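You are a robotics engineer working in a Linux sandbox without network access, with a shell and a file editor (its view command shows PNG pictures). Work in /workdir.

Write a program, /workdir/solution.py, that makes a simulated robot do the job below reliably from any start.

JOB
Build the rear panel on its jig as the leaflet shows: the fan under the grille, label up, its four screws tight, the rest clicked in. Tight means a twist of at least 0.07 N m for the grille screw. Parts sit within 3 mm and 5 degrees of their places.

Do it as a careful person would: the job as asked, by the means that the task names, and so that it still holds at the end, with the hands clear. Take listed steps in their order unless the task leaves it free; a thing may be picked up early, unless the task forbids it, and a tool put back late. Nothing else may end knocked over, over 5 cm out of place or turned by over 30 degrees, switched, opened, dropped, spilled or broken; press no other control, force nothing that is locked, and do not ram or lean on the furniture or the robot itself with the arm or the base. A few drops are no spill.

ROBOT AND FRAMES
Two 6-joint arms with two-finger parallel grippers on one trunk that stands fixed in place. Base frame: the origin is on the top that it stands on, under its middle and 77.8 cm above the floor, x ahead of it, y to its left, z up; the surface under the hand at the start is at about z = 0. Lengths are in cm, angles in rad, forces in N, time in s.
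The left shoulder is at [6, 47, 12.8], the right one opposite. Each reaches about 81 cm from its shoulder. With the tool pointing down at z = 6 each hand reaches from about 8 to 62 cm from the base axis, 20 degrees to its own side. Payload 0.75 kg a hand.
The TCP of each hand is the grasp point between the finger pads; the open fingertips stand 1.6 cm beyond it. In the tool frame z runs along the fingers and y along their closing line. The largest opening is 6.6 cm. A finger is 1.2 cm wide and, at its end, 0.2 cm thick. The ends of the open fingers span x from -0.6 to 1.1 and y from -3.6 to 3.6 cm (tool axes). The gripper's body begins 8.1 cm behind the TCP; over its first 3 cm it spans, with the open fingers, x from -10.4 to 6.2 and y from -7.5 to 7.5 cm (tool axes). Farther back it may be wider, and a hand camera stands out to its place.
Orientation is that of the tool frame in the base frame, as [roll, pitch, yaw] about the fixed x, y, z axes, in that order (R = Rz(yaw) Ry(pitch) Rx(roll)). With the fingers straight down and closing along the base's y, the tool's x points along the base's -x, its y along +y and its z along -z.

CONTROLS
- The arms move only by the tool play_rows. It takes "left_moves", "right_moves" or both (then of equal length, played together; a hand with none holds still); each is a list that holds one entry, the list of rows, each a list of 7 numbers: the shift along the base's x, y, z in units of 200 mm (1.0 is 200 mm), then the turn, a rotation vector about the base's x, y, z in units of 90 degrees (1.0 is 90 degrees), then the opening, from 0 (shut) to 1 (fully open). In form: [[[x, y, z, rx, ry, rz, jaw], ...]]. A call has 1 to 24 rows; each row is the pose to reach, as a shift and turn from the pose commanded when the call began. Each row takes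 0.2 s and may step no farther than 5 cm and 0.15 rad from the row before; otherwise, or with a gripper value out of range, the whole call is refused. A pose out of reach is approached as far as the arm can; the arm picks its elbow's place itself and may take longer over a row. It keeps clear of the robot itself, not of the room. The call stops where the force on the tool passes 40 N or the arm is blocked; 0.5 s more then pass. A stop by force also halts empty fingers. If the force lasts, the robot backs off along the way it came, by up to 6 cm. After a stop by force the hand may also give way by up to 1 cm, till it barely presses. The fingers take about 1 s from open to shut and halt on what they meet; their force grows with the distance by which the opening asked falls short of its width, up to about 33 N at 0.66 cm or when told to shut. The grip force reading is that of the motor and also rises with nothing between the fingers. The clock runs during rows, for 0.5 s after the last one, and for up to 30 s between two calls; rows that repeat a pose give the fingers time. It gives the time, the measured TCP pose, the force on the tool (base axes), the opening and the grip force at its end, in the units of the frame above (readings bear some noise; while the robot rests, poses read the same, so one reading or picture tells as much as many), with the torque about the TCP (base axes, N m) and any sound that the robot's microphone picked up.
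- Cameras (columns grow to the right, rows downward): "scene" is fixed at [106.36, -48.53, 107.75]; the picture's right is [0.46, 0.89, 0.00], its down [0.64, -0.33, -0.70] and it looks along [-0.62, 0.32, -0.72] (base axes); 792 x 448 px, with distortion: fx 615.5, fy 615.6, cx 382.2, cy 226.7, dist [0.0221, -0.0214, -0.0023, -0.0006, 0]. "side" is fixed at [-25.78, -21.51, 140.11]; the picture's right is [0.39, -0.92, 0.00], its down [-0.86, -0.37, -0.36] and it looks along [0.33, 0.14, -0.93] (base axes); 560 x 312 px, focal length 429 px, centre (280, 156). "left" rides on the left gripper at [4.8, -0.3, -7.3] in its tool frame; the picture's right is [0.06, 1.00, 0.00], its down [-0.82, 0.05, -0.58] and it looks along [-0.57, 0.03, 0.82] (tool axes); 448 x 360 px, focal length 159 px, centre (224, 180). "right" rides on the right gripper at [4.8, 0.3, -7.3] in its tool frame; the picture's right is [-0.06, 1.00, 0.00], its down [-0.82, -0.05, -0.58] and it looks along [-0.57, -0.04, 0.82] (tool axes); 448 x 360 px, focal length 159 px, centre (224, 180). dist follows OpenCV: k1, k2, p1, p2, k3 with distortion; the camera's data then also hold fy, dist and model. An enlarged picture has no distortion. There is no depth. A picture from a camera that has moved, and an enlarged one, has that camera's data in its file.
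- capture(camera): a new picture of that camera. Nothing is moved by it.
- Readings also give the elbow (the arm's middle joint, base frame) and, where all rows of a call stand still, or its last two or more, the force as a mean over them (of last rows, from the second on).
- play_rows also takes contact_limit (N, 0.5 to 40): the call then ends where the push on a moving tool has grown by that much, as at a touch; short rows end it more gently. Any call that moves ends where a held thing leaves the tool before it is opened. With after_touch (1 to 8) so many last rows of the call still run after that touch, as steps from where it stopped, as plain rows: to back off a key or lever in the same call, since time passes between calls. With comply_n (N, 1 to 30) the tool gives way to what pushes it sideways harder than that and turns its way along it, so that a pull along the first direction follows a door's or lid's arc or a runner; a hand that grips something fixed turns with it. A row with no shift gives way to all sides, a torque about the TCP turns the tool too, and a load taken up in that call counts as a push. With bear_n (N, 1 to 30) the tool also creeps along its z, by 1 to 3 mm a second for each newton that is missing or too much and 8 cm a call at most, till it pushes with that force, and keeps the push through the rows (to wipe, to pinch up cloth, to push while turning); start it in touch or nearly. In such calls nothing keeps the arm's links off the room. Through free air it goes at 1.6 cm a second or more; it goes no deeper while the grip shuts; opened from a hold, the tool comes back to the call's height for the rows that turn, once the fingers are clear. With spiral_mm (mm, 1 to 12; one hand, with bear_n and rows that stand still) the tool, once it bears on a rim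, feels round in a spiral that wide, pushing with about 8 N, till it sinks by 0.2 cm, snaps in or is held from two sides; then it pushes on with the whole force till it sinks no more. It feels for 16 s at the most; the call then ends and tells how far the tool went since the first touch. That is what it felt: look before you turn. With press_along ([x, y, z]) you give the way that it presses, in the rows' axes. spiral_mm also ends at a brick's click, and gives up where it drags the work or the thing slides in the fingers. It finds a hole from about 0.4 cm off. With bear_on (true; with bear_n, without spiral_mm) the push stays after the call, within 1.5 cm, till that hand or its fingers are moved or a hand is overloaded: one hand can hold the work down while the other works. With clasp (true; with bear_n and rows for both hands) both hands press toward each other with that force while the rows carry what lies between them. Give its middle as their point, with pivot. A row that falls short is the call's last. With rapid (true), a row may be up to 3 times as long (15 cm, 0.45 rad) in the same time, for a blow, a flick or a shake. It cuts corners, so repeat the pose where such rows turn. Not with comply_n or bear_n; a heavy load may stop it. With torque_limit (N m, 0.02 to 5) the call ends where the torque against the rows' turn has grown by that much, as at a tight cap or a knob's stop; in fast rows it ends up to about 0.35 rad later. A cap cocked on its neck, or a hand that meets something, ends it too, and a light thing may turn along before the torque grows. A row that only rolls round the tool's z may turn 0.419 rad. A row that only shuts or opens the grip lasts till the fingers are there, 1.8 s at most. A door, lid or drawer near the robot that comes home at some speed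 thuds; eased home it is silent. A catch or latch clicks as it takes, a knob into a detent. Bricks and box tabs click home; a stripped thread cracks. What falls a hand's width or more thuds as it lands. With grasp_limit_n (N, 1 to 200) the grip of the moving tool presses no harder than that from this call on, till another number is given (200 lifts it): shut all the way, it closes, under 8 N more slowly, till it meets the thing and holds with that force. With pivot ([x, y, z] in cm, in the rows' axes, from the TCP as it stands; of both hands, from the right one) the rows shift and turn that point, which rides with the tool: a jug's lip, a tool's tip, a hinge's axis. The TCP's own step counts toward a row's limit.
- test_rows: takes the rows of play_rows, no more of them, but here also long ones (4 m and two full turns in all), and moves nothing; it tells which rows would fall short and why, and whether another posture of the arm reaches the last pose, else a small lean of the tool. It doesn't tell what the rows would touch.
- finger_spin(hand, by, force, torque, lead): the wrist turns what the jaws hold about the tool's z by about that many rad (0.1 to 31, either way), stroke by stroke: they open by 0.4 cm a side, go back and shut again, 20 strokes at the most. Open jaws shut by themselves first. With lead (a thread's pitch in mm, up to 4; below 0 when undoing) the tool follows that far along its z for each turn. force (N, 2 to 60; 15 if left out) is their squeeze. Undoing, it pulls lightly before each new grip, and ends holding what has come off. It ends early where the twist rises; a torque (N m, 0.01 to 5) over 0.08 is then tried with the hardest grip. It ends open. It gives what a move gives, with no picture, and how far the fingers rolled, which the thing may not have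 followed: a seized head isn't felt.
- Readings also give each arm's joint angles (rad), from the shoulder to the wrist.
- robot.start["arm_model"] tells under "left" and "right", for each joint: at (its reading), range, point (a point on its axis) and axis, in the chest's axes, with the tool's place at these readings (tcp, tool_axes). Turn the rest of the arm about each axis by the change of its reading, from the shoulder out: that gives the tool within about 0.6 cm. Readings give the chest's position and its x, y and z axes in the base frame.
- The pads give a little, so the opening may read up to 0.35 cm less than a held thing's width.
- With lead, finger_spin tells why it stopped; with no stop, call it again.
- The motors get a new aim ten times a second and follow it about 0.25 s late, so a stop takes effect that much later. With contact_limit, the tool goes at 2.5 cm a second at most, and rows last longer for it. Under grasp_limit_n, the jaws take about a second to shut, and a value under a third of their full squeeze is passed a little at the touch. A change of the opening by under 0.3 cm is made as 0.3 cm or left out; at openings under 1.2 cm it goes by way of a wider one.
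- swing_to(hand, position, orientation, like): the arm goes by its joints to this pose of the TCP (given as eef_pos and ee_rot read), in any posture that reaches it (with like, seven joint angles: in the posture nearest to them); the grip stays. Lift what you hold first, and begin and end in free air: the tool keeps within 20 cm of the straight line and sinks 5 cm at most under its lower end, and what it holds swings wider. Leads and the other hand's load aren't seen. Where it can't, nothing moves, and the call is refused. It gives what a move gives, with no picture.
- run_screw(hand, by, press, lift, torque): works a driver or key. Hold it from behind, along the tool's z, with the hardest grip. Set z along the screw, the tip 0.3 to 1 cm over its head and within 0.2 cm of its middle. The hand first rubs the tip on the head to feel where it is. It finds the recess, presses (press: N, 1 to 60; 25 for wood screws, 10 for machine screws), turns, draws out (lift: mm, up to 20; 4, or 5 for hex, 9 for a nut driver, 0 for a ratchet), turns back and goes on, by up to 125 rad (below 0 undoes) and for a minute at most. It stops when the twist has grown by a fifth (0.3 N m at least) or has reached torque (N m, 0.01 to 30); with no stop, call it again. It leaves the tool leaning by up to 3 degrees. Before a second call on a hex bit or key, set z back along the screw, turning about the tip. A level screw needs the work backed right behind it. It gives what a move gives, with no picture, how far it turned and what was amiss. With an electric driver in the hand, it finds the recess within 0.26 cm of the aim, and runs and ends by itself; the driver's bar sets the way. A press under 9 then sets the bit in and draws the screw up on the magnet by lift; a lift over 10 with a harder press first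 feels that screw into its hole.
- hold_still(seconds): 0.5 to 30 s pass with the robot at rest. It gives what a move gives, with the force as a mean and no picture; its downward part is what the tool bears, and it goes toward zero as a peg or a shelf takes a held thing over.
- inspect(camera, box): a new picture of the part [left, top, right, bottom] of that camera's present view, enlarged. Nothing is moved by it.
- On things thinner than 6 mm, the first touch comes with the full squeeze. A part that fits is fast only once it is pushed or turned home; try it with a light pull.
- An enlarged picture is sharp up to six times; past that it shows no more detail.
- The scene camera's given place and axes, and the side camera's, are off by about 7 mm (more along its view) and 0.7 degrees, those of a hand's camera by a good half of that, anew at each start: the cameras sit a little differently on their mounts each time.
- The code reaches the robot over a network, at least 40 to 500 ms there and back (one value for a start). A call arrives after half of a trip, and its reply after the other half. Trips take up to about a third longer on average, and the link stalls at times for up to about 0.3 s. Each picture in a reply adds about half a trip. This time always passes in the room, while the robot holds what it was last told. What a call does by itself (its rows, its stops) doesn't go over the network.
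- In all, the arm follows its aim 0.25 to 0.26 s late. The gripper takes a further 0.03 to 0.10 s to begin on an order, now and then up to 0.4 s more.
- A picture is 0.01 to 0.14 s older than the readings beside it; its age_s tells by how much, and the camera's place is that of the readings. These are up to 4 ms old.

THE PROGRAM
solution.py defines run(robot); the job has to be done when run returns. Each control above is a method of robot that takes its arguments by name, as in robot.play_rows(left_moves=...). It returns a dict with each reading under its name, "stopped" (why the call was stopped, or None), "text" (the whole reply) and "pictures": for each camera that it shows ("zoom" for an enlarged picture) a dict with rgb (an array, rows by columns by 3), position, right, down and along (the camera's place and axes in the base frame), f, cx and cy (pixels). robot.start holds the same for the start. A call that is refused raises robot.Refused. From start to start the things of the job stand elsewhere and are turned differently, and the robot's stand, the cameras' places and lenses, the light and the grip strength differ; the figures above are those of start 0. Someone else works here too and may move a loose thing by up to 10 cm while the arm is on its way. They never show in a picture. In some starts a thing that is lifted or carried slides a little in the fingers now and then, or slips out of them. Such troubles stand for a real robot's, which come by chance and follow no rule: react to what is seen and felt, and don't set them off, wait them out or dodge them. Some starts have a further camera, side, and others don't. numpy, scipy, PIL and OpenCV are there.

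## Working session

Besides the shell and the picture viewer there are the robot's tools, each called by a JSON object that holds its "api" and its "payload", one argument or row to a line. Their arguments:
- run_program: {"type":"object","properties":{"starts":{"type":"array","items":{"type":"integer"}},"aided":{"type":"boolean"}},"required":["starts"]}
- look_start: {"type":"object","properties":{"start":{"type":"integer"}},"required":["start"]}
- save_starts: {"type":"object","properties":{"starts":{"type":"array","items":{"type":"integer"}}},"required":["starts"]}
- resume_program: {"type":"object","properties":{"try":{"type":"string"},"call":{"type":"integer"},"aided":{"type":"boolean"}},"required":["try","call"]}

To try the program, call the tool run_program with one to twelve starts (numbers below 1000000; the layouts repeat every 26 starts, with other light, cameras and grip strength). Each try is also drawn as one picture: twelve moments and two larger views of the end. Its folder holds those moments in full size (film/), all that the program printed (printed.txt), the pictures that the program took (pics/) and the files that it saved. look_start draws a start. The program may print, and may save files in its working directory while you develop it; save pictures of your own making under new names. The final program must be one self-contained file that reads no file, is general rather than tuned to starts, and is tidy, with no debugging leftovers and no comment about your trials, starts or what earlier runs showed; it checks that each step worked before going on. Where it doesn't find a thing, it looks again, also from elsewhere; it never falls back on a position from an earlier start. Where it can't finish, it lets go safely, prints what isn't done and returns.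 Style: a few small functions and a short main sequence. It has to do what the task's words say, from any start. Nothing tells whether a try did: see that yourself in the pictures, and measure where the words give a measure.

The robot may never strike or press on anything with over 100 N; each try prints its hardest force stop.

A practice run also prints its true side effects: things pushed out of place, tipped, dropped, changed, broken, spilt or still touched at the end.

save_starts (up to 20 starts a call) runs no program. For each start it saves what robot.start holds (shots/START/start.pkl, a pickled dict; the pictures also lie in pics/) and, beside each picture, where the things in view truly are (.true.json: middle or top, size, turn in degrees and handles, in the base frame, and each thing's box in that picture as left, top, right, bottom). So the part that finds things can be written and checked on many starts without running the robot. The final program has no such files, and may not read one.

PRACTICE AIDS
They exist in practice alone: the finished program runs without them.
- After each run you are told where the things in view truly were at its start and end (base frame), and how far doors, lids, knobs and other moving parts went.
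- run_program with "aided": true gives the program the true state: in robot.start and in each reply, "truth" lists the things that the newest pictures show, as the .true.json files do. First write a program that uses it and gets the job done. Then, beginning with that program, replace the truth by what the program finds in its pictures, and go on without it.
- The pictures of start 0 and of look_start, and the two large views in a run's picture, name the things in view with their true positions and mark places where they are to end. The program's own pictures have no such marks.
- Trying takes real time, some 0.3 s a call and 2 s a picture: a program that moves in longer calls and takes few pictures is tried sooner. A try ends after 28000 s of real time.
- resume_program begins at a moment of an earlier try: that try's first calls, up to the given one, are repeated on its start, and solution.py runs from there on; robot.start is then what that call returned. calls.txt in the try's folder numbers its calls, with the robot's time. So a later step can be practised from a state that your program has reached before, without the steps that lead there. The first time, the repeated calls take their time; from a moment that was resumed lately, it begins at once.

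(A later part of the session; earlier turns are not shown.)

```bash
cd /workdir && cat src/j_handle.py src/k_job.py
```

```text
# ---------------------------------------------------------------- picking up and setting down

IN_HAND = np.array([0.15, 0.08, 0.1, 0.04, 0.1, 0.04])         # how far a part may shift as it is pinched
CLOSE_BY = np.array([0.1, 0.1, 0.03, 0.005, 0.005, 0.005])      # how far the calibration may be off


def watch(arm, part, margin=1.5):
    """An enlarged view of the part, with what may stand in front of it."""
    view = arm.look(part.middle(), 2 * part.shape.radius + margin)
    view.blockers += [(thing.shape, thing.T) for thing in arm.things if thing is not part
                      and thing.shape.distance(apply(inv(thing.T), part.middle())) < part.shape.radius + 5]
    view.blockers += [(COVER, panel.T) for panel in at_home(arm.things, PANELS)]
    return view


def trusted(fit, part, share):
    """Whether a fit finds that share of the edges. The panel's flanges fit anywhere along it, so its holes must too."""
    return fit.share > share and (part.kind is not PANELS or fit.crosswise > 0.62)


def locate(arm, part):
    """Measures afresh where a loose part lies."""
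    fit = seek(watch(arm, part, 3), part.shape, part.T, ON_JIG if ground(arm.things, part.middle()) else ON_BENCH)
    if not trusted(fit, part, 0.3 if part.kind is SCREWS else 0.55) or fit.crosswise < 0.6 * fit.share:
        raise Lost(part)
    part.T = fit.T


def in_fingers(arm, view, spread):
    """The load's fit in the view, also tried nearer and farther."""
    part, axes = arm.load, arm.tool() @ pose(TIP - 0.5 * Z)
    T = seek(view, part.shape, part.T, spread, axes).T
    line = apply(T, part.shape.middle) - view.T[:3, 3]
    return max((Fit(view, part.shape, part.T, spread, (3, 2, 2), axes, pose(share * line) @ T)
                for share in np.linspace(-0.04, 0.04, 7)), key=lambda fit: fit.snug - fit.strain / 3)


def gauge(arm):
    """Measures how the load sits in the fingers."""
    part, view = arm.load, watch(arm, arm.load)
    fit = in_fingers(arm, view, IN_HAND)
    if not trusted(fit, part, 0.45):
        wider = in_fingers(arm, view, 3 * IN_HAND)
        fit = wider if wider.share + wider.crosswise > fit.share + fit.crosswise + 0.2 else fit
    if not trusted(fit, part, 0.3):
        raise Trouble('the %s sits askew in the fingers' % part.kind.name)
    part.T, arm.held = fit.T, inv(arm.tool()) @ fit.T


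def back_off(arm):
    arm.slide(arm.tool() @ pose(-HOVER * Z), learn=False)


def pick(part, arm, grip, width):
    arm.jaw = gape(width)
    arm.travel(part.T @ grip @ pose(-HOVER * Z))
    locate(arm, part)
    hold = part.T @ grip
    over = bottom(hold, fingers(arm.jaw, 0, 1).points) - bottom(part.T, part.shape.points)
    arm.settle(hold @ pose(-1.5 * Z), 0.1)
    arm.slide(raised(hold, 0.35 - min(over, 0.35)), 0.2, learn=False)
    if over > 0.35:
        arm.settle(hold, 0.08)
    else:
        arm.alight(raised(hold, -over), TIP, 0.08, 0.05)
    arm.grip(0)
    if arm.opening < max(width - 1.2, SHUT):
        arm.grip(gape(width))
        back_off(arm)
        raise Lost(part)
    arm.load, arm.held, arm.pinch = part, inv(arm.tool()) @ part.T, max(width, arm.opening)
    arm.slide(raised(arm.tool(), HOVER))


def hold_at(arm, T, tolerance):
    arm.settle(T @ inv(arm.held), tolerance, arm.held[:3, 3])


def let_go(arm):
    arm.load = None
    arm.grip(gape(arm.pinch))
    back_off(arm)


def set_down(arm, T):
    part = arm.load
    arm.travel(raised(T, HOVER) @ inv(arm.held))
    hold_at(arm, raised(T, 0.5), 0.15)
    arm.slide(T @ inv(arm.held), 0.2, learn=False)
    let_go(arm)
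    if not any(np.allclose(T[2, 2:], rest[2, 2:]) for rest in part.kind.rests):
        raise Lost(part)                             # it topples, so it is looked for afresh
    locate(arm, part)


def handiest(arm, places):
    """Of these poses and their twins, the one in which the load is best put down as it is held."""
    costs, twins = hold_costs(arm, arm.load, places, inv(arm.held)[None], np.array([arm.pinch]), -0.15)
    if not np.isfinite(costs).any():
        raise Trouble('the %s cannot be put down as it is held' % arm.load.kind.name)
    best = (costs[:, 0] + 0.03 * norm(places[:, :3, 3] - arm.load.T[:3, 3], axis=1)).argmin()
    return places[best] @ arm.load.kind.twins[twins[best, 0]]


def put_aside(arm):
    """Puts the load down on the bench: on one of its rests, or else just as it hangs."""
    part = arm.load
    try:
        place = handiest(arm, stages(part, arm.things, part.kind.rests + part.kind.drops))
    except Trouble:
        place = handiest(arm, stages(part, arm.things, [raised(landed(part.shape, part.T), 0.3)]))
    set_down(arm, place)


def move(arms, doubt, part, seat, direct):
    """Moves the part to a spot from which its seat is easier to get to; with direct, into the seat if it can."""
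    planned = plan(arms, part, seat, direct, doubt)
    if not planned:
        arm, grip, width = makeshift(arms, part)
        pick(part, arm, grip, width)
        return put_aside(arm)
    arm, grip, part.T, target, final = planned
    pick(part, arm, part.kind.grips[grip], part.kind.widths[grip])
    gauge(arm)
    return fit_in(arm, seat) if final else set_down(arm, target)


# ---------------------------------------------------------------- fitting

def sighted(arm, seat):
    """The load's seat as the camera sees it from here, going by the panel or the jig, and most by its own rim."""
    base = [thing for thing in arm.things if thing.shape is JIG or thing.shape is PANEL and thing.home][-1]
    kind, T = arm.load.kind, base.T
    view = arm.look(seat[:3, 3], 2 * kind.shape.radius + 6)
    view.blockers += [(thing.shape, thing.T) for thing in arm.things if isinstance(thing, Part) and thing is not base
                      and (thing is arm.load or thing.home and thing.kind is not FANS)]
    for spread, reach in ((CLOSE_BY, np.inf), (CLOSE_BY * (1, 1, 0.3, 0.2, 0.2, 1), kind.shape.radius)):
        view.scope = raised(seat, kind.entry)[:3, 3], reach
        fit = seek(view, base.shape, T, spread, pose(seat[:3, 3]))
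        T = fit.T if fit.share > 0.4 else T
    return T @ inv(base.T) @ seat


def height(arm, seat):
    """How far the load's foot is above the seat."""
    return (arm.tool() @ arm.held)[2, 3] - seat[2, 3]


def lay_in(arm, seat):
    hold_at(arm, raised(seat, arm.load.kind.entry + 0.4), 0.08)
    arm.slide(raised(seat, -0.1) @ inv(arm.held), 0.15, learn=False)
    return height(arm, seat) < 0.35


def press_home(arm, point, depth):
    """Presses that point of the tool harder and harder toward a place so far below, till something snaps."""
    q = arm.joints(raised(arm.tool(), -depth))
    for force in range(15, 60, 5):
        if arm.latched or arm.thrust > 30 or not arm.press(q, point, force):
            break
    arm.relax()
    return arm.latched


def thumb(arm, seat):
    """Lets go of a part that slides in the fingers, and presses on its top with their ends."""
    part, tool = arm.load, seat @ inv(arm.held)
    T = pose(seat[:3, 3] - apply(tool, TIP)) @ tool
    T = raised(T, seat[2, 3] + part.shape.points[:, 2].max() - bottom(T, finger_section(0, 0)))
    let_go(arm)
    arm.grip(arm.pinch - 0.7)
    arm.alight(T, TIP, 0.08, 0.1)
    if not press_home(arm, TIP, 0):
        raise Trouble('the %s does not click' % part.kind.name)
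    return True


def click_in(arm, seat):
    """Feels a part into its hole and presses it home."""
    hold_at(arm, raised(seat, arm.load.kind.entry + 0.25), 0.05)
    arm.latched = False
    arm.play([inverse(arm.aim, arm.sign)] * 3, bear_n=10, spiral_mm=4, press_along=[0, 0, -1])
    if arm.latched or height(arm, seat) < 0.65 and press_home(arm, arm.held[:3, 3], height(arm, seat)):
        return True
    return arm.pinch > 2 and height(arm, seat) < 0.25 and thumb(arm, seat)


def stand_in(arm, seat):
    """Lowers a screw into its hole, trying places close round it. It stays low, as the thread may have caught."""
    ahead = spin(Z, heading(seat[:3, 3] - arm.camera(arm.q, arm.errors)[:3, 3]))
    for aside in ((-0.06, 0, 0), (-0.09, 0.06, 0), (-0.09, -0.06, 0), (0, 0, 0), (-0.16, 0, 0)):
        mouth = pose(apply(ahead, aside)) @ raised(seat, SCREWS.entry)
        arm.alight(mouth @ inv(arm.held), arm.held[:3, 3], 0.04, SCREWS.entry)
        for _ in range(2):
            if height(arm, seat) > 0.12:
                aim = inverse(arm.aim, arm.sign)
                arm.play(np.linspace(aim, arm.dipped(aim, 0.4), 4))
        gauge(arm)
        if height(arm, seat) < 0.25 and arm.load.T[2, 2] > 0.98:
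            return True
        arm.follow([arm.dipped(arm.q, height(arm, seat) - 0.9)], learn=False)
    return False


def in_seat(arm, part, seat):
    """The pose of a part as it is seen in this seat; None if it is not seen there."""
    part.T = seat
    fit = seek(watch(arm, part), part.shape, seat, (0.06, 0.06, 0.2, 0.03, 0.03, 0.02))
    return fit.T if trusted(fit, part, 0.5) else None


def check_seat(arm, part, seat):
    """Looks whether a part that was let go sits in its seat, if need be from other sides too."""
    for turn in (0, 35, -70):
        if turn:
            arm.slide(raised(arm.tool(), 1) @ spin(Z, turn), 1)
        seen = in_seat(arm, part, seat)
        if seen is not None and norm(apply(seen, part.shape.points) - apply(seat, part.shape.points), axis=1).max() < 0.35:
            return
    if seen is None:
        raise Lost(part)
    part.T = seen
    raise Trouble('the %s does not sit right' % part.kind.name)


def fit_in(arm, seat):
    """Puts the load into its seat and lets go."""
    part, kind = arm.load, arm.load.kind
    enter = {FANS: lay_in, PANELS: lay_in, SCREWS: stand_in}.get(kind, click_in)
    seat = handiest(arm, seat[None])
    arm.travel(raised(seat, kind.entry + 2) @ inv(arm.held))
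    for _ in range(2 if kind is SCREWS else 4):
        gauge(arm)
        hold_at(arm, raised(seat, kind.entry + 0.8), 0.15)
        gauge(arm)
        aim = seat if kind is PANELS else sighted(arm, seat)
        if enter(arm, aim):
            let_go(arm)
            check_seat(arm, part, aim)
            if enter is click_in and not arm.latched:
                raise Trouble('the %s has sprung out again' % kind.name)
            part.T, part.home = seat, True
            return
        arm.slide(raised(arm.tool(), kind.entry + 0.8 - height(arm, seat)), learn=False)
    raise Trouble('the %s does not go in' % kind.name)


# ---------------------------------------------------------------- tightening

SWEEP, SLACK = 2.65, 1.7                             # of a stroke either way; the opening between strokes
TWIST, MOST_TWIST = 0.10, 0.35                       # N m read at a tight screw, the wrist's friction included; to stop at
THREAD, PITCH = 6 * 2 * np.pi, 0.07                  # the turn that takes a standing screw to its seat


def roll(arm, angle, rows, **options):
    """Turns the last joint alone to that angle; higher is clockwise from above."""
    aims = np.tile(inverse(arm.aim, arm.sign), (2, 1))
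    aims[1, 5] = arm.sign * angle
    arm.play(np.linspace(*aims, 1 + rows)[1:], **options)


def over_screw(arm, seat):
    """The upright hand round a screw, its finger ends on the sheet and its last joint wound back."""
    T = pose(seat[:3, 3] + (SCREWS.entry - 0.05) * Z) @ DOWN @ pose(-TIP[2] * Z)
    return T @ pose(turn=(-SWEEP - arm.sign * arm.joints(T)[5]) * Z)


def stroke(arm, screw, hold, angle, force):
    """Pinches the screw, the fingers pressing on the sheet with that force, and turns it. Gives the twist it met."""
    roll(arm, -SWEEP, 1 + int((arm.sign * arm.q[5] + SWEEP) / 0.39))
    arm.alight(hold, TIP * Z, 0.08, 0)
    arm.jaw = 0
    arm.press(arm.q, TIP, force)
    gripped = arm.opening > 0.7
    if gripped:
        roll(arm, angle - SWEEP, 10 + int(2 * angle), torque_limit=MOST_TWIST)
        screw.turned += arm.sign * arm.q[5] + SWEEP
    twist = arm.twist
    if force > 10:
        arm.relax()
    arm.grip(SLACK)
    if not gripped:
        back_off(arm)
        raise Trouble('the fingers miss the screw')
    return twist


def ease(arm, T):
    """How easily the arm takes this pose: within its reach, and with its elbow well bent."""
    q = arm.joints(T)
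    return arm.gaps(q[None], SLACK, 0, arm.things)[0] - 0.3 * abs(q[2] - 1.7)


def tighten(arms, doubt, screw, seat):
    """Runs a screw down with the fingers, then tightens it in the middle of their pads, where they hold best."""
    arm = max(arms, key=lambda arm: ease(arm, over_screw(arm, seat)))
    arm.jaw, twists = SLACK, []
    arm.travel(raised(over_screw(arm, seat), 2))
    seen = in_seat(arm, screw, raised(seat, -PITCH * min(screw.turned, THREAD) / 2 / np.pi))
    if seen is None and doubt > 1:
        raise Lost(screw)
    hold = over_screw(arm, seat if seen is None else pose((*seen[:2, 3], seat[2, 3])))
    arm.settle(raised(hold, 0.8), point=TIP * Z)
    while screw.turned < THREAD - 1:
        stroke(arm, screw, hold @ pose(-0.1 * X), min(2 * SWEEP, THREAD - screw.turned), 3)
    while len(twists) < 4 or np.mean(twists[-3:]) < TWIST and len(twists) < 8:
        stroke(arm, screw, hold @ pose(-TIP[0] * X), 1.3, 15)
        twists.append(stroke(arm, screw, hold @ pose(-TIP[0] * X), 1.1, 3))
    back_off(arm)
    seen = in_seat(arm, screw, raised(seat, -PITCH * THREAD / 2 / np.pi))
    stopped = np.mean(twists[-3:]) >= TWIST or screw.turned > THREAD + 30
    screw.tight = stopped and (seen is None or seen[2, 3] < screw.T[2, 3] + 0.2)


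# ---------------------------------------------------------------- the job

PATIENCE = 30                                        # tries at one step


def loose(things, kind):
    return [part for part in parts(things, kind) if not part.home]


def fetch(arms, doubt, kind, seat):
    """Looks for a part of this kind that has not been found so far."""
    search(arms, arms[0].things, seat, [kind])


def install(arms, doubt, kind, seat):
    """Moves a part of this kind toward the seat, and into it if it can."""
    choice = sorted(loose(arms[0].things, kind), key=lambda part: norm(part.middle() - seat[:3, 3]))
    move(arms, doubt, choice[doubt // 2 % len(choice)], seat, True)


def pending(things, mounted):
    """The steps that are not done, in the leaflet's order: each a name, a function and its arguments."""
    for part in [part for kind in KINDS for part in loose(things, kind)]:
        if ground(things, part.middle()) == 1 and part.kind is not PANELS:
            yield 'clear the jig', move, part, mounted @ part.kind.seats[0], False
    for kind in KINDS:
        seated = {number: part for number, seat in enumerate(kind.seats) for part in parts(things, kind)
                  if part.home and norm((part.T - mounted @ seat)[:3, 3]) < 1}
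        for number, seat in enumerate(kind.seats):
            if number not in seated:
                yield 'fit %s %d' % (kind.name, number + 1), install if loose(things, kind) else fetch, kind, mounted @ seat
        for number, seat in enumerate(kind.seats if kind is SCREWS else []):
            if number not in seated or not seated[number].tight:
                yield 'tighten screw %d' % (number + 1), tighten, seated.get(number), mounted @ seat


def free_hands(arms):
    """Lifts a hand that is left close to something, and puts down what it holds."""
    for arm in arms:
        if arm.gaps(arm.q[None], arm.opening, 0)[0] < 0.5:
            arm.slide(raised(arm.tool(), HOVER), learn=False)
        if arm.load:
            put_aside(arm)


def build(arms, things, mounted):
    """Takes the first open step till none is left. After a mishap it frees the hands and finds what was lost."""
    tries, doubts, lost = Counter(), Counter(), []
    while pending_step := next(pending(things, mounted), None):
        name, step, *arguments = pending_step
        tries[name] += PATIENCE // 3 if step is fetch and not lost else 1
        if tries[name] > PATIENCE:
            return
        try:
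            laden = any(arm.load for arm in arms)
            free_hands(arms)
            if lost:
                search(arms, things, lost[-1].T, [lost.pop().kind])
            elif not laden:
                step(arms, doubts[name], *arguments)
        except (Trouble, arms[0].robot.Refused) as trouble:
            print('%s: %s' % (name, trouble))
            doubts[name] += 1
            if isinstance(trouble, Lost):
                things.remove(trouble.part)
                lost.append(trouble.part)


def withdraw(arms):
    """Puts down what is still held and parks both arms, as far as that can be done."""
    for step in (free_hands, lambda arms: park(arms[0]), lambda arms: park(arms[1])):
        try:
            step(arms)
        except (Trouble, arms[0].robot.Refused) as trouble:
            print('While withdrawing:', trouble)


def run(robot):
    unknown = unknown_things()
    things = robot_things() + unknown
    arms = [Arm(robot, side, things) for side in ('left', 'right')]
    try:
        wake(arms)
        jig = calibrate(arms, things)
        survey(arms, things, jig, unknown)
        mounted = raised(jig.T, PANEL_LEVEL)
        build(arms, things, mounted)
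        undone = [name for name, *_ in pending(things, mounted)]
    except (Trouble, robot.Refused) as trouble:
        undone = ['the panel, as %s' % trouble]
    withdraw(arms)
    print('Not done: ' + ', '.join(undone) if undone else 'The rear panel is built.')
```

```bash
cd /workdir && cat src/a_geom.py src/c_models.py src/f_room.py src/g_kinds.py src/i_plan.py
```

```text
"""Builds the rear panel on its jig with two arms and their hand cameras.

Lengths are in cm, angles in rad unless a name says degrees, poses are 4 x 4 matrices.
"""
from collections import Counter
from contextlib import suppress
from itertools import compress, product

import cv2
import numpy as np
from scipy.optimize import least_squares
from scipy.spatial import ConvexHull
from scipy.spatial.transform import Rotation

# ---------------------------------------------------------------- geometry

X, Y, Z = np.eye(3)
DOWN = np.diag([-1.0, 1.0, -1.0, 1.0])
norm, inv = np.linalg.norm, np.linalg.inv


class Trouble(Exception):
    """A step did not work out."""


class Lost(Trouble):
    """A part is not where it was taken to be."""

    def __init__(self, part):
        super().__init__('the %s is not where it was' % part.kind.name)
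        self.part = part


def pose(place=(0, 0, 0), turn=(0, 0, 0)):
    T = np.eye(4)
    T[:3, :3], T[:3, 3] = cv2.Rodrigues(np.array(turn, float))[0], place
    return T


def spin(axis, degrees):
    return pose(turn=np.radians(degrees) * axis)


def apply(T, points):
    return np.asarray(points, float) @ T[:3, :3].T + T[:3, 3]


def nudge(T, step):
    """T shifted by step[:3] and turned about its own origin by step[3:], in the outer axes."""
    out = pose(turn=step[3:]) @ T
    out[:3, 3] = T[:3, 3] + step[:3]
    return out


def between(A, B):
    """The step that nudges A onto B."""
    return np.r_[B[:3, 3] - A[:3, 3], Rotation.from_matrix(B[:3, :3] @ A[:3, :3].T).as_rotvec()]


def raised(T, height):
    return pose(height * Z) @ T


def heading(vector):
    return np.degrees(np.arctan2(vector[1], vector[0]))


def turns(axis, angles):
    """Rotation matrices about the y (1) or z (2) axis."""
    R = np.zeros(np.shape(angles) + (3, 3))
    i, j = (axis + 1) % 3, (axis + 2) % 3
    R[..., axis, axis] = 1
    R[..., i, i] = R[..., j, j] = np.cos(angles)
    R[..., j, i] = np.sin(angles)
    R[..., i, j] = -np.sin(angles)
    return R


# ---------------------------------------------------------------- kinematics

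UPPER_ARM, FOREARM, HAND = np.array([6.0, 0, 30]), 30.0, 20.0
JOINT_LOW = np.array([-1.5, -1.75, 0.45, -3.0, 0.25, -3.0])
JOINT_HIGH = np.array([2.1, 1.19, 3.05, 3.0, 2.16, 3.0])


def shoulder(sign):
    return np.array([6.0, -47 * sign, 12.8])


def forward(q, sign):
    """Tool poses, elbows and wrists for joint angles (..., 6); sign is 1 right, -1 left."""
    upper = turns(2, sign * q[..., 0]) @ turns(1, q[..., 1])
    fore = upper @ turns(1, q[..., 2])
    T = np.zeros(q.shape[:-1] + (4, 4))
    T[..., :3, :3] = fore @ turns(2, sign * q[..., 3]) @ turns(1, q[..., 4]) @ turns(2, sign * q[..., 5])
    elbow = shoulder(sign) + upper @ UPPER_ARM
    wrist = elbow + FOREARM * fore[..., 2]
    T[..., :3, 3], T[..., 3, 3] = wrist + HAND * T[..., :3, 2], 1
    return T, elbow, wrist


def inverse(T, sign):
    """Elbow-up joint angles for tool poses (..., 4, 4)."""
    x, y, z = np.moveaxis(T[..., :3, 3] - HAND * T[..., :3, 2] - shoulder(sign), -1, 0)
    upper, crook = norm(UPPER_ARM), np.arctan2(UPPER_ARM[0], UPPER_ARM[2])
    bend = np.arccos(np.clip((x * x + y * y + z * z - upper ** 2 - FOREARM ** 2) / (2 * upper * FOREARM), -1, 1))
    pan = np.arctan2(y, x)
    lift = np.arctan2(np.hypot(x, y), z) - np.arctan2(FOREARM * np.sin(bend), upper + FOREARM * np.cos(bend))
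    W = np.swapaxes(turns(2, pan) @ turns(1, lift + bend), -1, -2) @ T[..., :3, :3]
    return np.stack([sign * pan, lift - crook, bend + crook, sign * np.arctan2(W[..., 1, 2], W[..., 0, 2]),
                     np.arccos(np.clip(W[..., 2, 2], -1, 1)), sign * np.arctan2(W[..., 2, 1], -W[..., 2, 0])], -1)


# ---------------------------------------------------------------- the things of the job

TIP = np.array([0.35, 0, 1.64])                      # middle of the fingertips' end, in the tool frame
OPEN, SHUT = 6.6, 0.06
FAN_X, PANEL_LEVEL, SHEET = -8, 3.5, 0.2
SCREW_HOLES = [(FAN_X + a, b) for a, b in ((-2.5, -2.5), (2.5, 2.5), (-2.5, 2.5), (2.5, -2.5))]
SLOT_XS = 8.9 + 2.032 * np.arange(4)


def corner_guides(x, half_x, half_y, leg_x, leg_y, straight, top, chamfer):
    profile = (0, 1), (0.5, 1), (0, straight), (chamfer, top), (0.5, top)
    for a, b in product((-1, 1), repeat=2):
        yield np.array([(x + a * (half_x + t), b * (half_y + s), z) for t, z in profile for s in (-leg_y, 0.5)])
        yield np.array([(x + a * (half_x + s), b * (half_y + t), z) for t, z in profile for s in (-leg_x, 0)])


def finger_section(opening, back):
    """The corners of one finger, so far behind its end."""
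    return np.array([(x, opening / 2 + y, TIP[2] - back) for x in (-0.14 - 0.363 * back, 0.85 + 0.197 * back)
                     for y in (0.1 * back, min(0.155 + 0.465 * back, 2.9))])


def fingers(opening, *backs):
    finger = np.vstack([finger_section(opening, back) for back in backs])
    return Shape([finger, finger * (1, -1, 1)])


def blank(length, width, plug_length, plug_width, rib_length, rib_width):
    return Shape([plug(plug_length, plug_width, 0, 0.58, 0.12), box(length, width, 0.58, 0.69),
                  box(rib_length, rib_width, 0.69, 1.7)])


def paddle(*profile):
    return np.array([(x, y, z) for x, top in profile for y in (-0.55, 0.55) for z in (1.6, top)])


JIG = Shape([box(36.4, 12.8, 0, 1),
             *(box(1.4, 1.2, 1, PANEL_LEVEL, x, y) for x in (-15.8, -3, 7, 15.8) for y in (-4.4, 4.4)),
             *corner_guides(FAN_X, 3.03, 3.03, 1.6, 1.1, 1.8, 2.2, 0.25),
             *corner_guides(0, 16.53, 5.03, 1.8, 1.3, 3.9, 4.4, 0.35)])
FLANGE = np.array([(x, y, z) for x in (-16.5, 16.5) for y, z in ((5, 0), (5, 1.6), (4.85, 1.6), (4.85, SHEET))])
PANEL = Shape([FLANGE, FLANGE * (1, -1, 1)], sheet=box(33, 9.7, 0, SHEET), holes=[
    rect(1.96, 1.34, SHEET, -14, 2.1), rect(2.75, 2, SHEET, -14, -2), rect(10, 3, SHEET, 2.2, -2.1),
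    *(ring(0.59, SHEET, x, y) for x, y in SCREW_HOLES), *(ring(1.62, SHEET, x, 2.4) for x in (0, 4.4)),
    *(rect(1.15, 7.05, SHEET, x) for x in SLOT_XS)])
COVER = Shape([box(33, 9.7, 0, SHEET)])
FAN = Shape([rounded(6, 6, 0.3, 0, 0.35), rounded(6, 6, 0.3, 2.15, 2.5), lathe((5.95, 0.35), (5.95, 2.15)),
             *(lathe((0.8, 0.35), (0.8, 2.15)) + (x - FAN_X, y, 0) for x, y in SCREW_HOLES)],
            [rect(1.82, 1.82, 2.52), ring(5.68, 2.5, corners=32), *(ring(0.41, 2.5, x - FAN_X, y) for x, y in SCREW_HOLES)])
SCREW = Shape([lathe((0.3, 0), (0.493, 0.155), (0.493, 0.975)), lathe((0.85, 0.975), (0.85, 1.3), (0.73, 1.4))],
              [ring(0.73, 1.4), ring(0.557, 1.4)])
ROCKER = Shape([plug(1.9, 1.28, 0, 1.3, 0.15), box(2.19, 1.55, 1.3, 1.6),
                paddle((-0.85, 1.8), (0, 1.89)), paddle((0, 1.89), (0.85, 2.15))])
INLET = Shape([plug(2.7, 1.95, 0, 1.8, 0.18), rounded(3.1, 2.4, 0.2, 1.8, 2.5)],
              [np.c_[[-1.2, 1.2, 1.2, 0.7, -0.7, -1.2], [-0.8, -0.8, 0.3, 0.8, 0.8, 0.3], [2.5] * 6]])
GROMMET = Shape([lathe((1.3, 0), (1.59, 0.19), (1.59, 0.7)), lathe((2.3, 0.7), (2.3, 1.3), (2.02, 1.42))])
PORT_BLANK = blank(10.6, 3.6, 9.94, 2.93, 4.4, 0.56)
SLOT_BLANK = blank(7.82, 1.71, 6.98, 1.09, 3.6, 0.47)
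JIG_FITTINGS = [*JIG.solids[1:], box(8.2, 1, 1, 1.05, 0, -5.7), *(box(1, 1, 1, 1.2, x, y) for x in (-17.4, 17.4) for y in (-5.6, 5.6))]
LEAFLET = Shape([np.vstack([rect(42.5, 19, 0), rect(42.5, 4, 26.5, 0, 7.5)])])
DRIVER_STAND = Shape([box(20, 8.5, 0, 6, 0, -0.25), lathe((4.6, 6), (4.6, 20)) - (4.35, 0.5, 0), box(5.2, 6.2, 6, 23.5, 4.35, -0.8)])
SCREW_REST = Shape([box(11, 3, 0, 1.2)])


# ---------------------------------------------------------------- the workstation

def robot_things():
    """The post between the arms, and their feet with the room that the robot keeps round them."""
    post = Shape([lathe((11, 0), (11, 6.5), (7, 8)), lathe((7, 0), (7, 11)), lathe((4.6, 0), (4.6, 130))])
    foot = [lathe((22.8, 0), (22.8, 1.5)), lathe((13, 0), (13, 8)), lathe((9, 0), (9, 20)), box(16, 10, 0, 7, -11)]
    room = Shape([lathe((24, 0), (24, 7.6)), lathe((16, 0), (16, 20)), foot[3]])
    return [Thing(post, pose()), *(Thing(room, pose((6, y, 0)), foot) for y in (-47, 47))]


def unknown_things():
    """Where things may stand, till the cameras have seen them."""
    return [Thing(Shape([solid]), pose(), []) for solid in
            (box(40, 90, 0, 28, 66, -5), box(14, 36, 0, 24, 35, -30), box(90, 140, 0, 4, 30, 0))]


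def surroundings(jig):
    """The raised belt behind the bench and whatever lies on the next bench, placed from the jig."""
    return [Thing(Shape([solid]), jig.T, []) for solid in (box(240, 40, 0, 60, 0, 69.5), box(60, 120, 0, 12, 95))]


def wake(arms):
    """Both arms rise, draw back and park."""
    for arm, other in zip(arms, arms[::-1]):
        arm.other, fold = other, max(0.9 - arm.q[2], 0)
        arm.follow([arm.q + (0, -0.35 - 0.6 * fold, fold, 0, 0, 0)], learn=False)
    for arm in arms:
        park(arm)


# ---------------------------------------------------------------- the parts and how they are held

ROUND, TUMBLING, ACROSS = range(0, 360, 20), range(-180, 180, 6), spin(Z, 90)


def pinch(height, width, turn=pose(), y=0, depth=0.5):
    """Where the fingers may close on a part: a frame whose y is their closing line, the width, and how deep."""
    return pose((0, y, height)) @ turn, width, depth


def landed(shape, T):
    """That pose, shifted so that the shape touches the bench with its middle over the origin."""
    return pose(-apply(T, shape.middle) * (1, 1, 0) - apply(T, shape.points)[:, 2].min() * Z) @ T


class Kind:
    """A sort of part.

    seats are its places in the frame of the mounted panel; so far above them is its entry. It looks
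    the same when turned by its twins. It lies on the bench in one of its rests, and may also be let go
    in its drops. grips are tool poses in its frame: at each pinch, at each of the leans.
    It is fitted by the first pinches, at leans within a range. A print (points, 1 for light or
    -1 for dark, step) shows how it is turned.
    """

    def __init__(self, name, shape, seats, entry, pinches, twins=(0, 180), rests=(pose(),), drops=(),
                 leans=range(-60, 61, 10), fitting=(2, -20, 20), print_=None):
        self.name, self.shape, self.seats, self.entry, self.print = name, shape, seats, entry, print_
        self.twins = np.array([spin(Z, angle) for angle in twins])
        self.rests, self.drops = [landed(shape, T) for T in rests], [landed(shape, T) for T in drops]
        low, high = shape.points.min(0), shape.points.max(0)
        grid = np.array(list(product(*(np.linspace(a, b, 2 + int((b - a) / 2.5)) for a, b in zip(low, high)))))
        self.skin = grid if len(grid) > 8 else shape.points[ConvexHull(shape.points).vertices]
        count, least, most = fitting
        self.grips, self.widths, self.fitting = map(np.array, zip(*(
            (frame @ spin(Z, flip) @ spin(Y, lean) @ DOWN @ pose(depth * Z - TIP), width,
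             0.12 * abs(lean - (least + most) / 2) if i < count and least <= lean <= most else np.inf)
            for (i, (frame, width, depth)), flip, lean in product(enumerate(pinches), (0, 180), leans))))


def dots(spots, length, width, z):
    return np.array([(x + a * length, y + b * width, z) for x, y in spots for a in (-0.5, 0, 0.5) for b in (-0.5, 0, 0.5)])


FANS = Kind('fan', FAN, [pose((FAN_X, 0, -2.5))], 1.2, [pinch(1.9, 6), pinch(1.9, 6, ACROSS)], (0,), fitting=(2, -30, 30),
            print_=(dots([(-0.73, 0.39), (0.73, 0.39)], 0.06, 0.18, 2.52), -1, 90))
PANELS = Kind('panel', PANEL, [pose()], 0.9, [pinch(0.95, 0.15, y=y) for y in (-4.925, 4.925)], (0,))
SCREWS = Kind('screw', SCREW, [pose((x, y, -0.35)) for x, y in SCREW_HOLES], 0.55,
              [pinch(1.13, 0.85, depth=0.28), pinch(0.3, 0.4, depth=0.45), pinch(0.72, 1.4, spin(Y, -75) @ ACROSS, depth=0.2)],
              ROUND, [spin(Y, 75), spin(Y, 180)], [spin(Y, 110)], TUMBLING, (1, -42, -24))
ROCKERS = Kind('rocker', ROCKER, [pose((-14, 2.1, SHEET - 1.3))], 1.3,
               [pinch(*way, depth=0.3) for way in ((1.95, 1.1), (1.45, 2.19, ACROSS), (1.45, 1.55), (1, 2, spin(X, 90)))],
               (0,), [pose(), spin(X, 82), spin(X, -82)], (), TUMBLING, (1, -12, 12))
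INLETS = Kind('inlet', INLET, [pose((-14, -2, SHEET - 1.8))], 1.8, [pinch(2.4, 2.4), pinch(2.4, 3.1, ACROSS)], (0,),
              print_=(dots([(-0.7, -0.2), (0, 0.2), (0.7, -0.2)], 0.15, 0.2, 2.3), 1, 180))
PORT_BLANKS = Kind('port blank', PORT_BLANK, [pose((2.2, -2.1, SHEET - 0.58))], 0.58, [pinch(1.5, 0.56)])
GROMMETS = Kind('grommet', GROMMET, [pose((x, 2.4, SHEET - 0.7)) for x in (0, 4.4)], 0.7, [pinch(1.3, 2.3)], ROUND)
SLOT_BLANKS = Kind('slot blank', SLOT_BLANK, [pose((x, 0, SHEET - 0.58)) @ spin(Z, 90) for x in SLOT_XS], 0.58, [pinch(1.5, 0.47)])
KINDS = FANS, PANELS, SCREWS, ROCKERS, INLETS, PORT_BLANKS, GROMMETS, SLOT_BLANKS        # in the leaflet's order


class Part(Thing):
    def __init__(self, kind, T):
        super().__init__(kind.shape, T)
        self.kind, self.home, self.tight, self.turned = kind, False, False, 0

    def middle(self):
        return apply(self.T, self.shape.middle)


def at_home(things, kind):
    return [part for part in parts(things, kind) if part.home]


def parts(things, kind):
    return [thing for thing in things if isinstance(thing, Part) and thing.kind is kind]


# ---------------------------------------------------------------- planning the moves

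HOVER, MOVE_COST = 3.0, 6


def bottom(T, points):
    """The height of the lowest of these points in each pose."""
    return (T[..., 2, :3] @ points.T).min(-1) + T[..., 2, 3]


def gape(width):
    return min(width + 1.1, OPEN)


def hold_costs(arm, part, places, grips, widths=None, need=0, itself=False):
    """For each place and grip: how awkward that hold is, and which twin of the place suits it best.

    Only where the grips' widths are given does the hand need so much room from other things, or the part itself too.
    """
    holds = part.kind.twins[:, None] @ grips
    up = np.einsum('pi,tgij->ptgj', places[:, 2, :3], holds[..., :3, :3])
    live = np.nonzero((up[..., 2] < -0.45) & (abs(up[..., 1]) < 0.3))
    tools = places[live[0]] @ holds[live[1:]]
    q = arm.joints(tools)
    over = bottom(tools, finger_section(0, 0)) - bottom(places, part.shape.points)[live[0]]
    cost = 1.7 * np.arccos(np.minimum(-tools[:, 2, 2], 1)) + 0.1 * abs(q[:, 5]) + 5 * np.maximum(0.1 - over, 0)
    cost += 4 * np.maximum(abs(q[:, 2] - 1.7) - 0.7, 0) + 4 * np.maximum(0.8 - q[:, 4], 0)
    cost[(over < -0.21) | ~((q > JOINT_LOW + (0, 0, 0.05, 0, 0.2, 0)) & (q < JOINT_HIGH - 0.05)).all(1)] = np.inf
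    tools[:, 2, 3] += np.maximum(0.4 - over, 0.25)
    for width in [] if widths is None else set(widths):
        for poses in (tools, raised(tools, HOVER), tools @ pose(-HOVER * Z)):
            check = np.flatnonzero(np.isfinite(cost) & (widths[live[2]] == width))
            room = arm.gaps(arm.joints(poses[check]), gape(width), 0.4, [] if itself else [part])
            cost[check] += np.where(room < need, np.inf, 15 * np.maximum(0.4 - room, 0))
    costs = np.full(up.shape[:3], np.inf)
    costs[live] = cost
    return costs.min(1), costs.argmin(1)


def stages(part, things, rests):
    """Poses to set the part down in, at a dozen spots spread over the bench that have room for it."""
    spots = np.array([(x, y, 0.0) for x in range(10, 47, 2) for y in range(-30, 31, 2)])
    room = np.min([t.shape.distance(apply(inv(t.T), spots + 0.4 * Z)) for t in things if t is not part], 0) - part.shape.radius
    merit, chosen = np.where(room > 2, 4 * np.minimum(room, 5) - abs(spots[:, 1]), -np.inf), []
    while len(chosen) < 12 and np.isfinite(merit.max()):
        chosen.append(spots[merit.argmax()])
        merit[norm(spots - chosen[-1], axis=1) < 7.5] = -np.inf
    return np.array([pose(spot) @ spin(Z, yaw) @ rest for spot in chosen for yaw in range(0, 360, 30) for rest in rests]).reshape(-1, 4, 4)


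def cheapest(costs, direct):
    """The places and holds by which a part gets from place 0 to place 1, given each hold's cost at each place."""
    value = np.where(np.arange(len(costs)) == 1, 0, np.inf)
    for _ in range(4):
        onward = (costs + value[:, None]).min(0)
        value[2:] = MOVE_COST + (costs[2:] + onward).min(1)
    way, holds = [0], []
    while way[-1] != 1:
        totals = costs[way[-1]] + costs + value[:, None]
        totals[1] += 0 if direct or len(way) > 1 else np.inf
        if not np.isfinite(totals.min()):
            return None, None
        place, hold = np.unravel_index(totals.argmin(), totals.shape)
        way, holds = way + [place], holds + [hold]
    return way, holds


def plan(arms, part, goal, direct, doubt):
    """The next move toward the goal: straight there, or to a spot from which that is easier.

    Gives the arm, its grip, the part's pose at both ends and whether that is the goal, or None if there is
    no way. With doubt, after a failure, it may choose otherwise than before.
    """
    kind = part.kind
    places = np.array([part.T, goal, *stages(part, arms[0].things, kind.rests + kind.drops)])
    costs, twins = np.concatenate([hold_costs(arm, part, places, kind.grips) for arm in arms], 2)
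    extra = CHANCE.uniform(0, 2 * doubt, costs.shape)
    extra[1] += np.tile(kind.fitting, 2)
    extra[2:] += (places[2:, 2, 2:3] < -0.1) * 3
    checked = set()
    while True:
        way, holds = cheapest(costs + extra, direct)
        if not way:
            return None
        if checked >= set(way):
            arm, grip = divmod(holds[0], len(kind.grips))
            ends = [places[place] @ kind.twins[int(twins[place, holds[0]])] for place in way[:2]]
            return arms[arm], grip, *ends, way[1] == 1
        for place in set(way) - checked:
            costs[place], twins[place] = np.concatenate([hold_costs(
                arm, part, places[[place]], kind.grips, kind.widths, 0.04 if place == 1 else 0.22) for arm in arms], 2)[:, 0]
        checked |= set(way)


def makeshift(arms, part):
    """For a hemmed-in part: the arm, grip and width of a skewed hold for which there is room."""
    kind = part.kind
    usual = CHANCE.integers(len(kind.grips), size=100000 // len(kind.twins))
    skews, skewed = CHANCE.uniform(-1, 1, (len(usual), 4)), np.tile(np.eye(4), (len(usual), 1, 1))
    skewed[:, :3, :3], skewed[:, 0, 3] = Rotation.from_rotvec(skews[:, :3] * (0.15, 0.1, 0.8)).as_matrix(), 0.25 * skews[:, 3]
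    grips, widths = kind.grips[usual] @ pose(TIP) @ skewed @ pose(-TIP), kind.widths[usual] + CHANCE.choice((-0.3, 0, 0.5), len(usual))
    costs, twins = np.stack([hold_costs(arm, part, part.T[None], grips, widths, 0, True) for arm in arms], 1)[:, :, 0]
    if not np.isfinite(costs).any():
        raise Trouble('the %s cannot be reached' % kind.name)
    arm, best = divmod((costs + norm(skews, axis=1)).argmin(), len(grips))
    part.T = part.T @ kind.twins[int(twins[arm, best])]
    return arms[arm], grips[best], widths[best]
```

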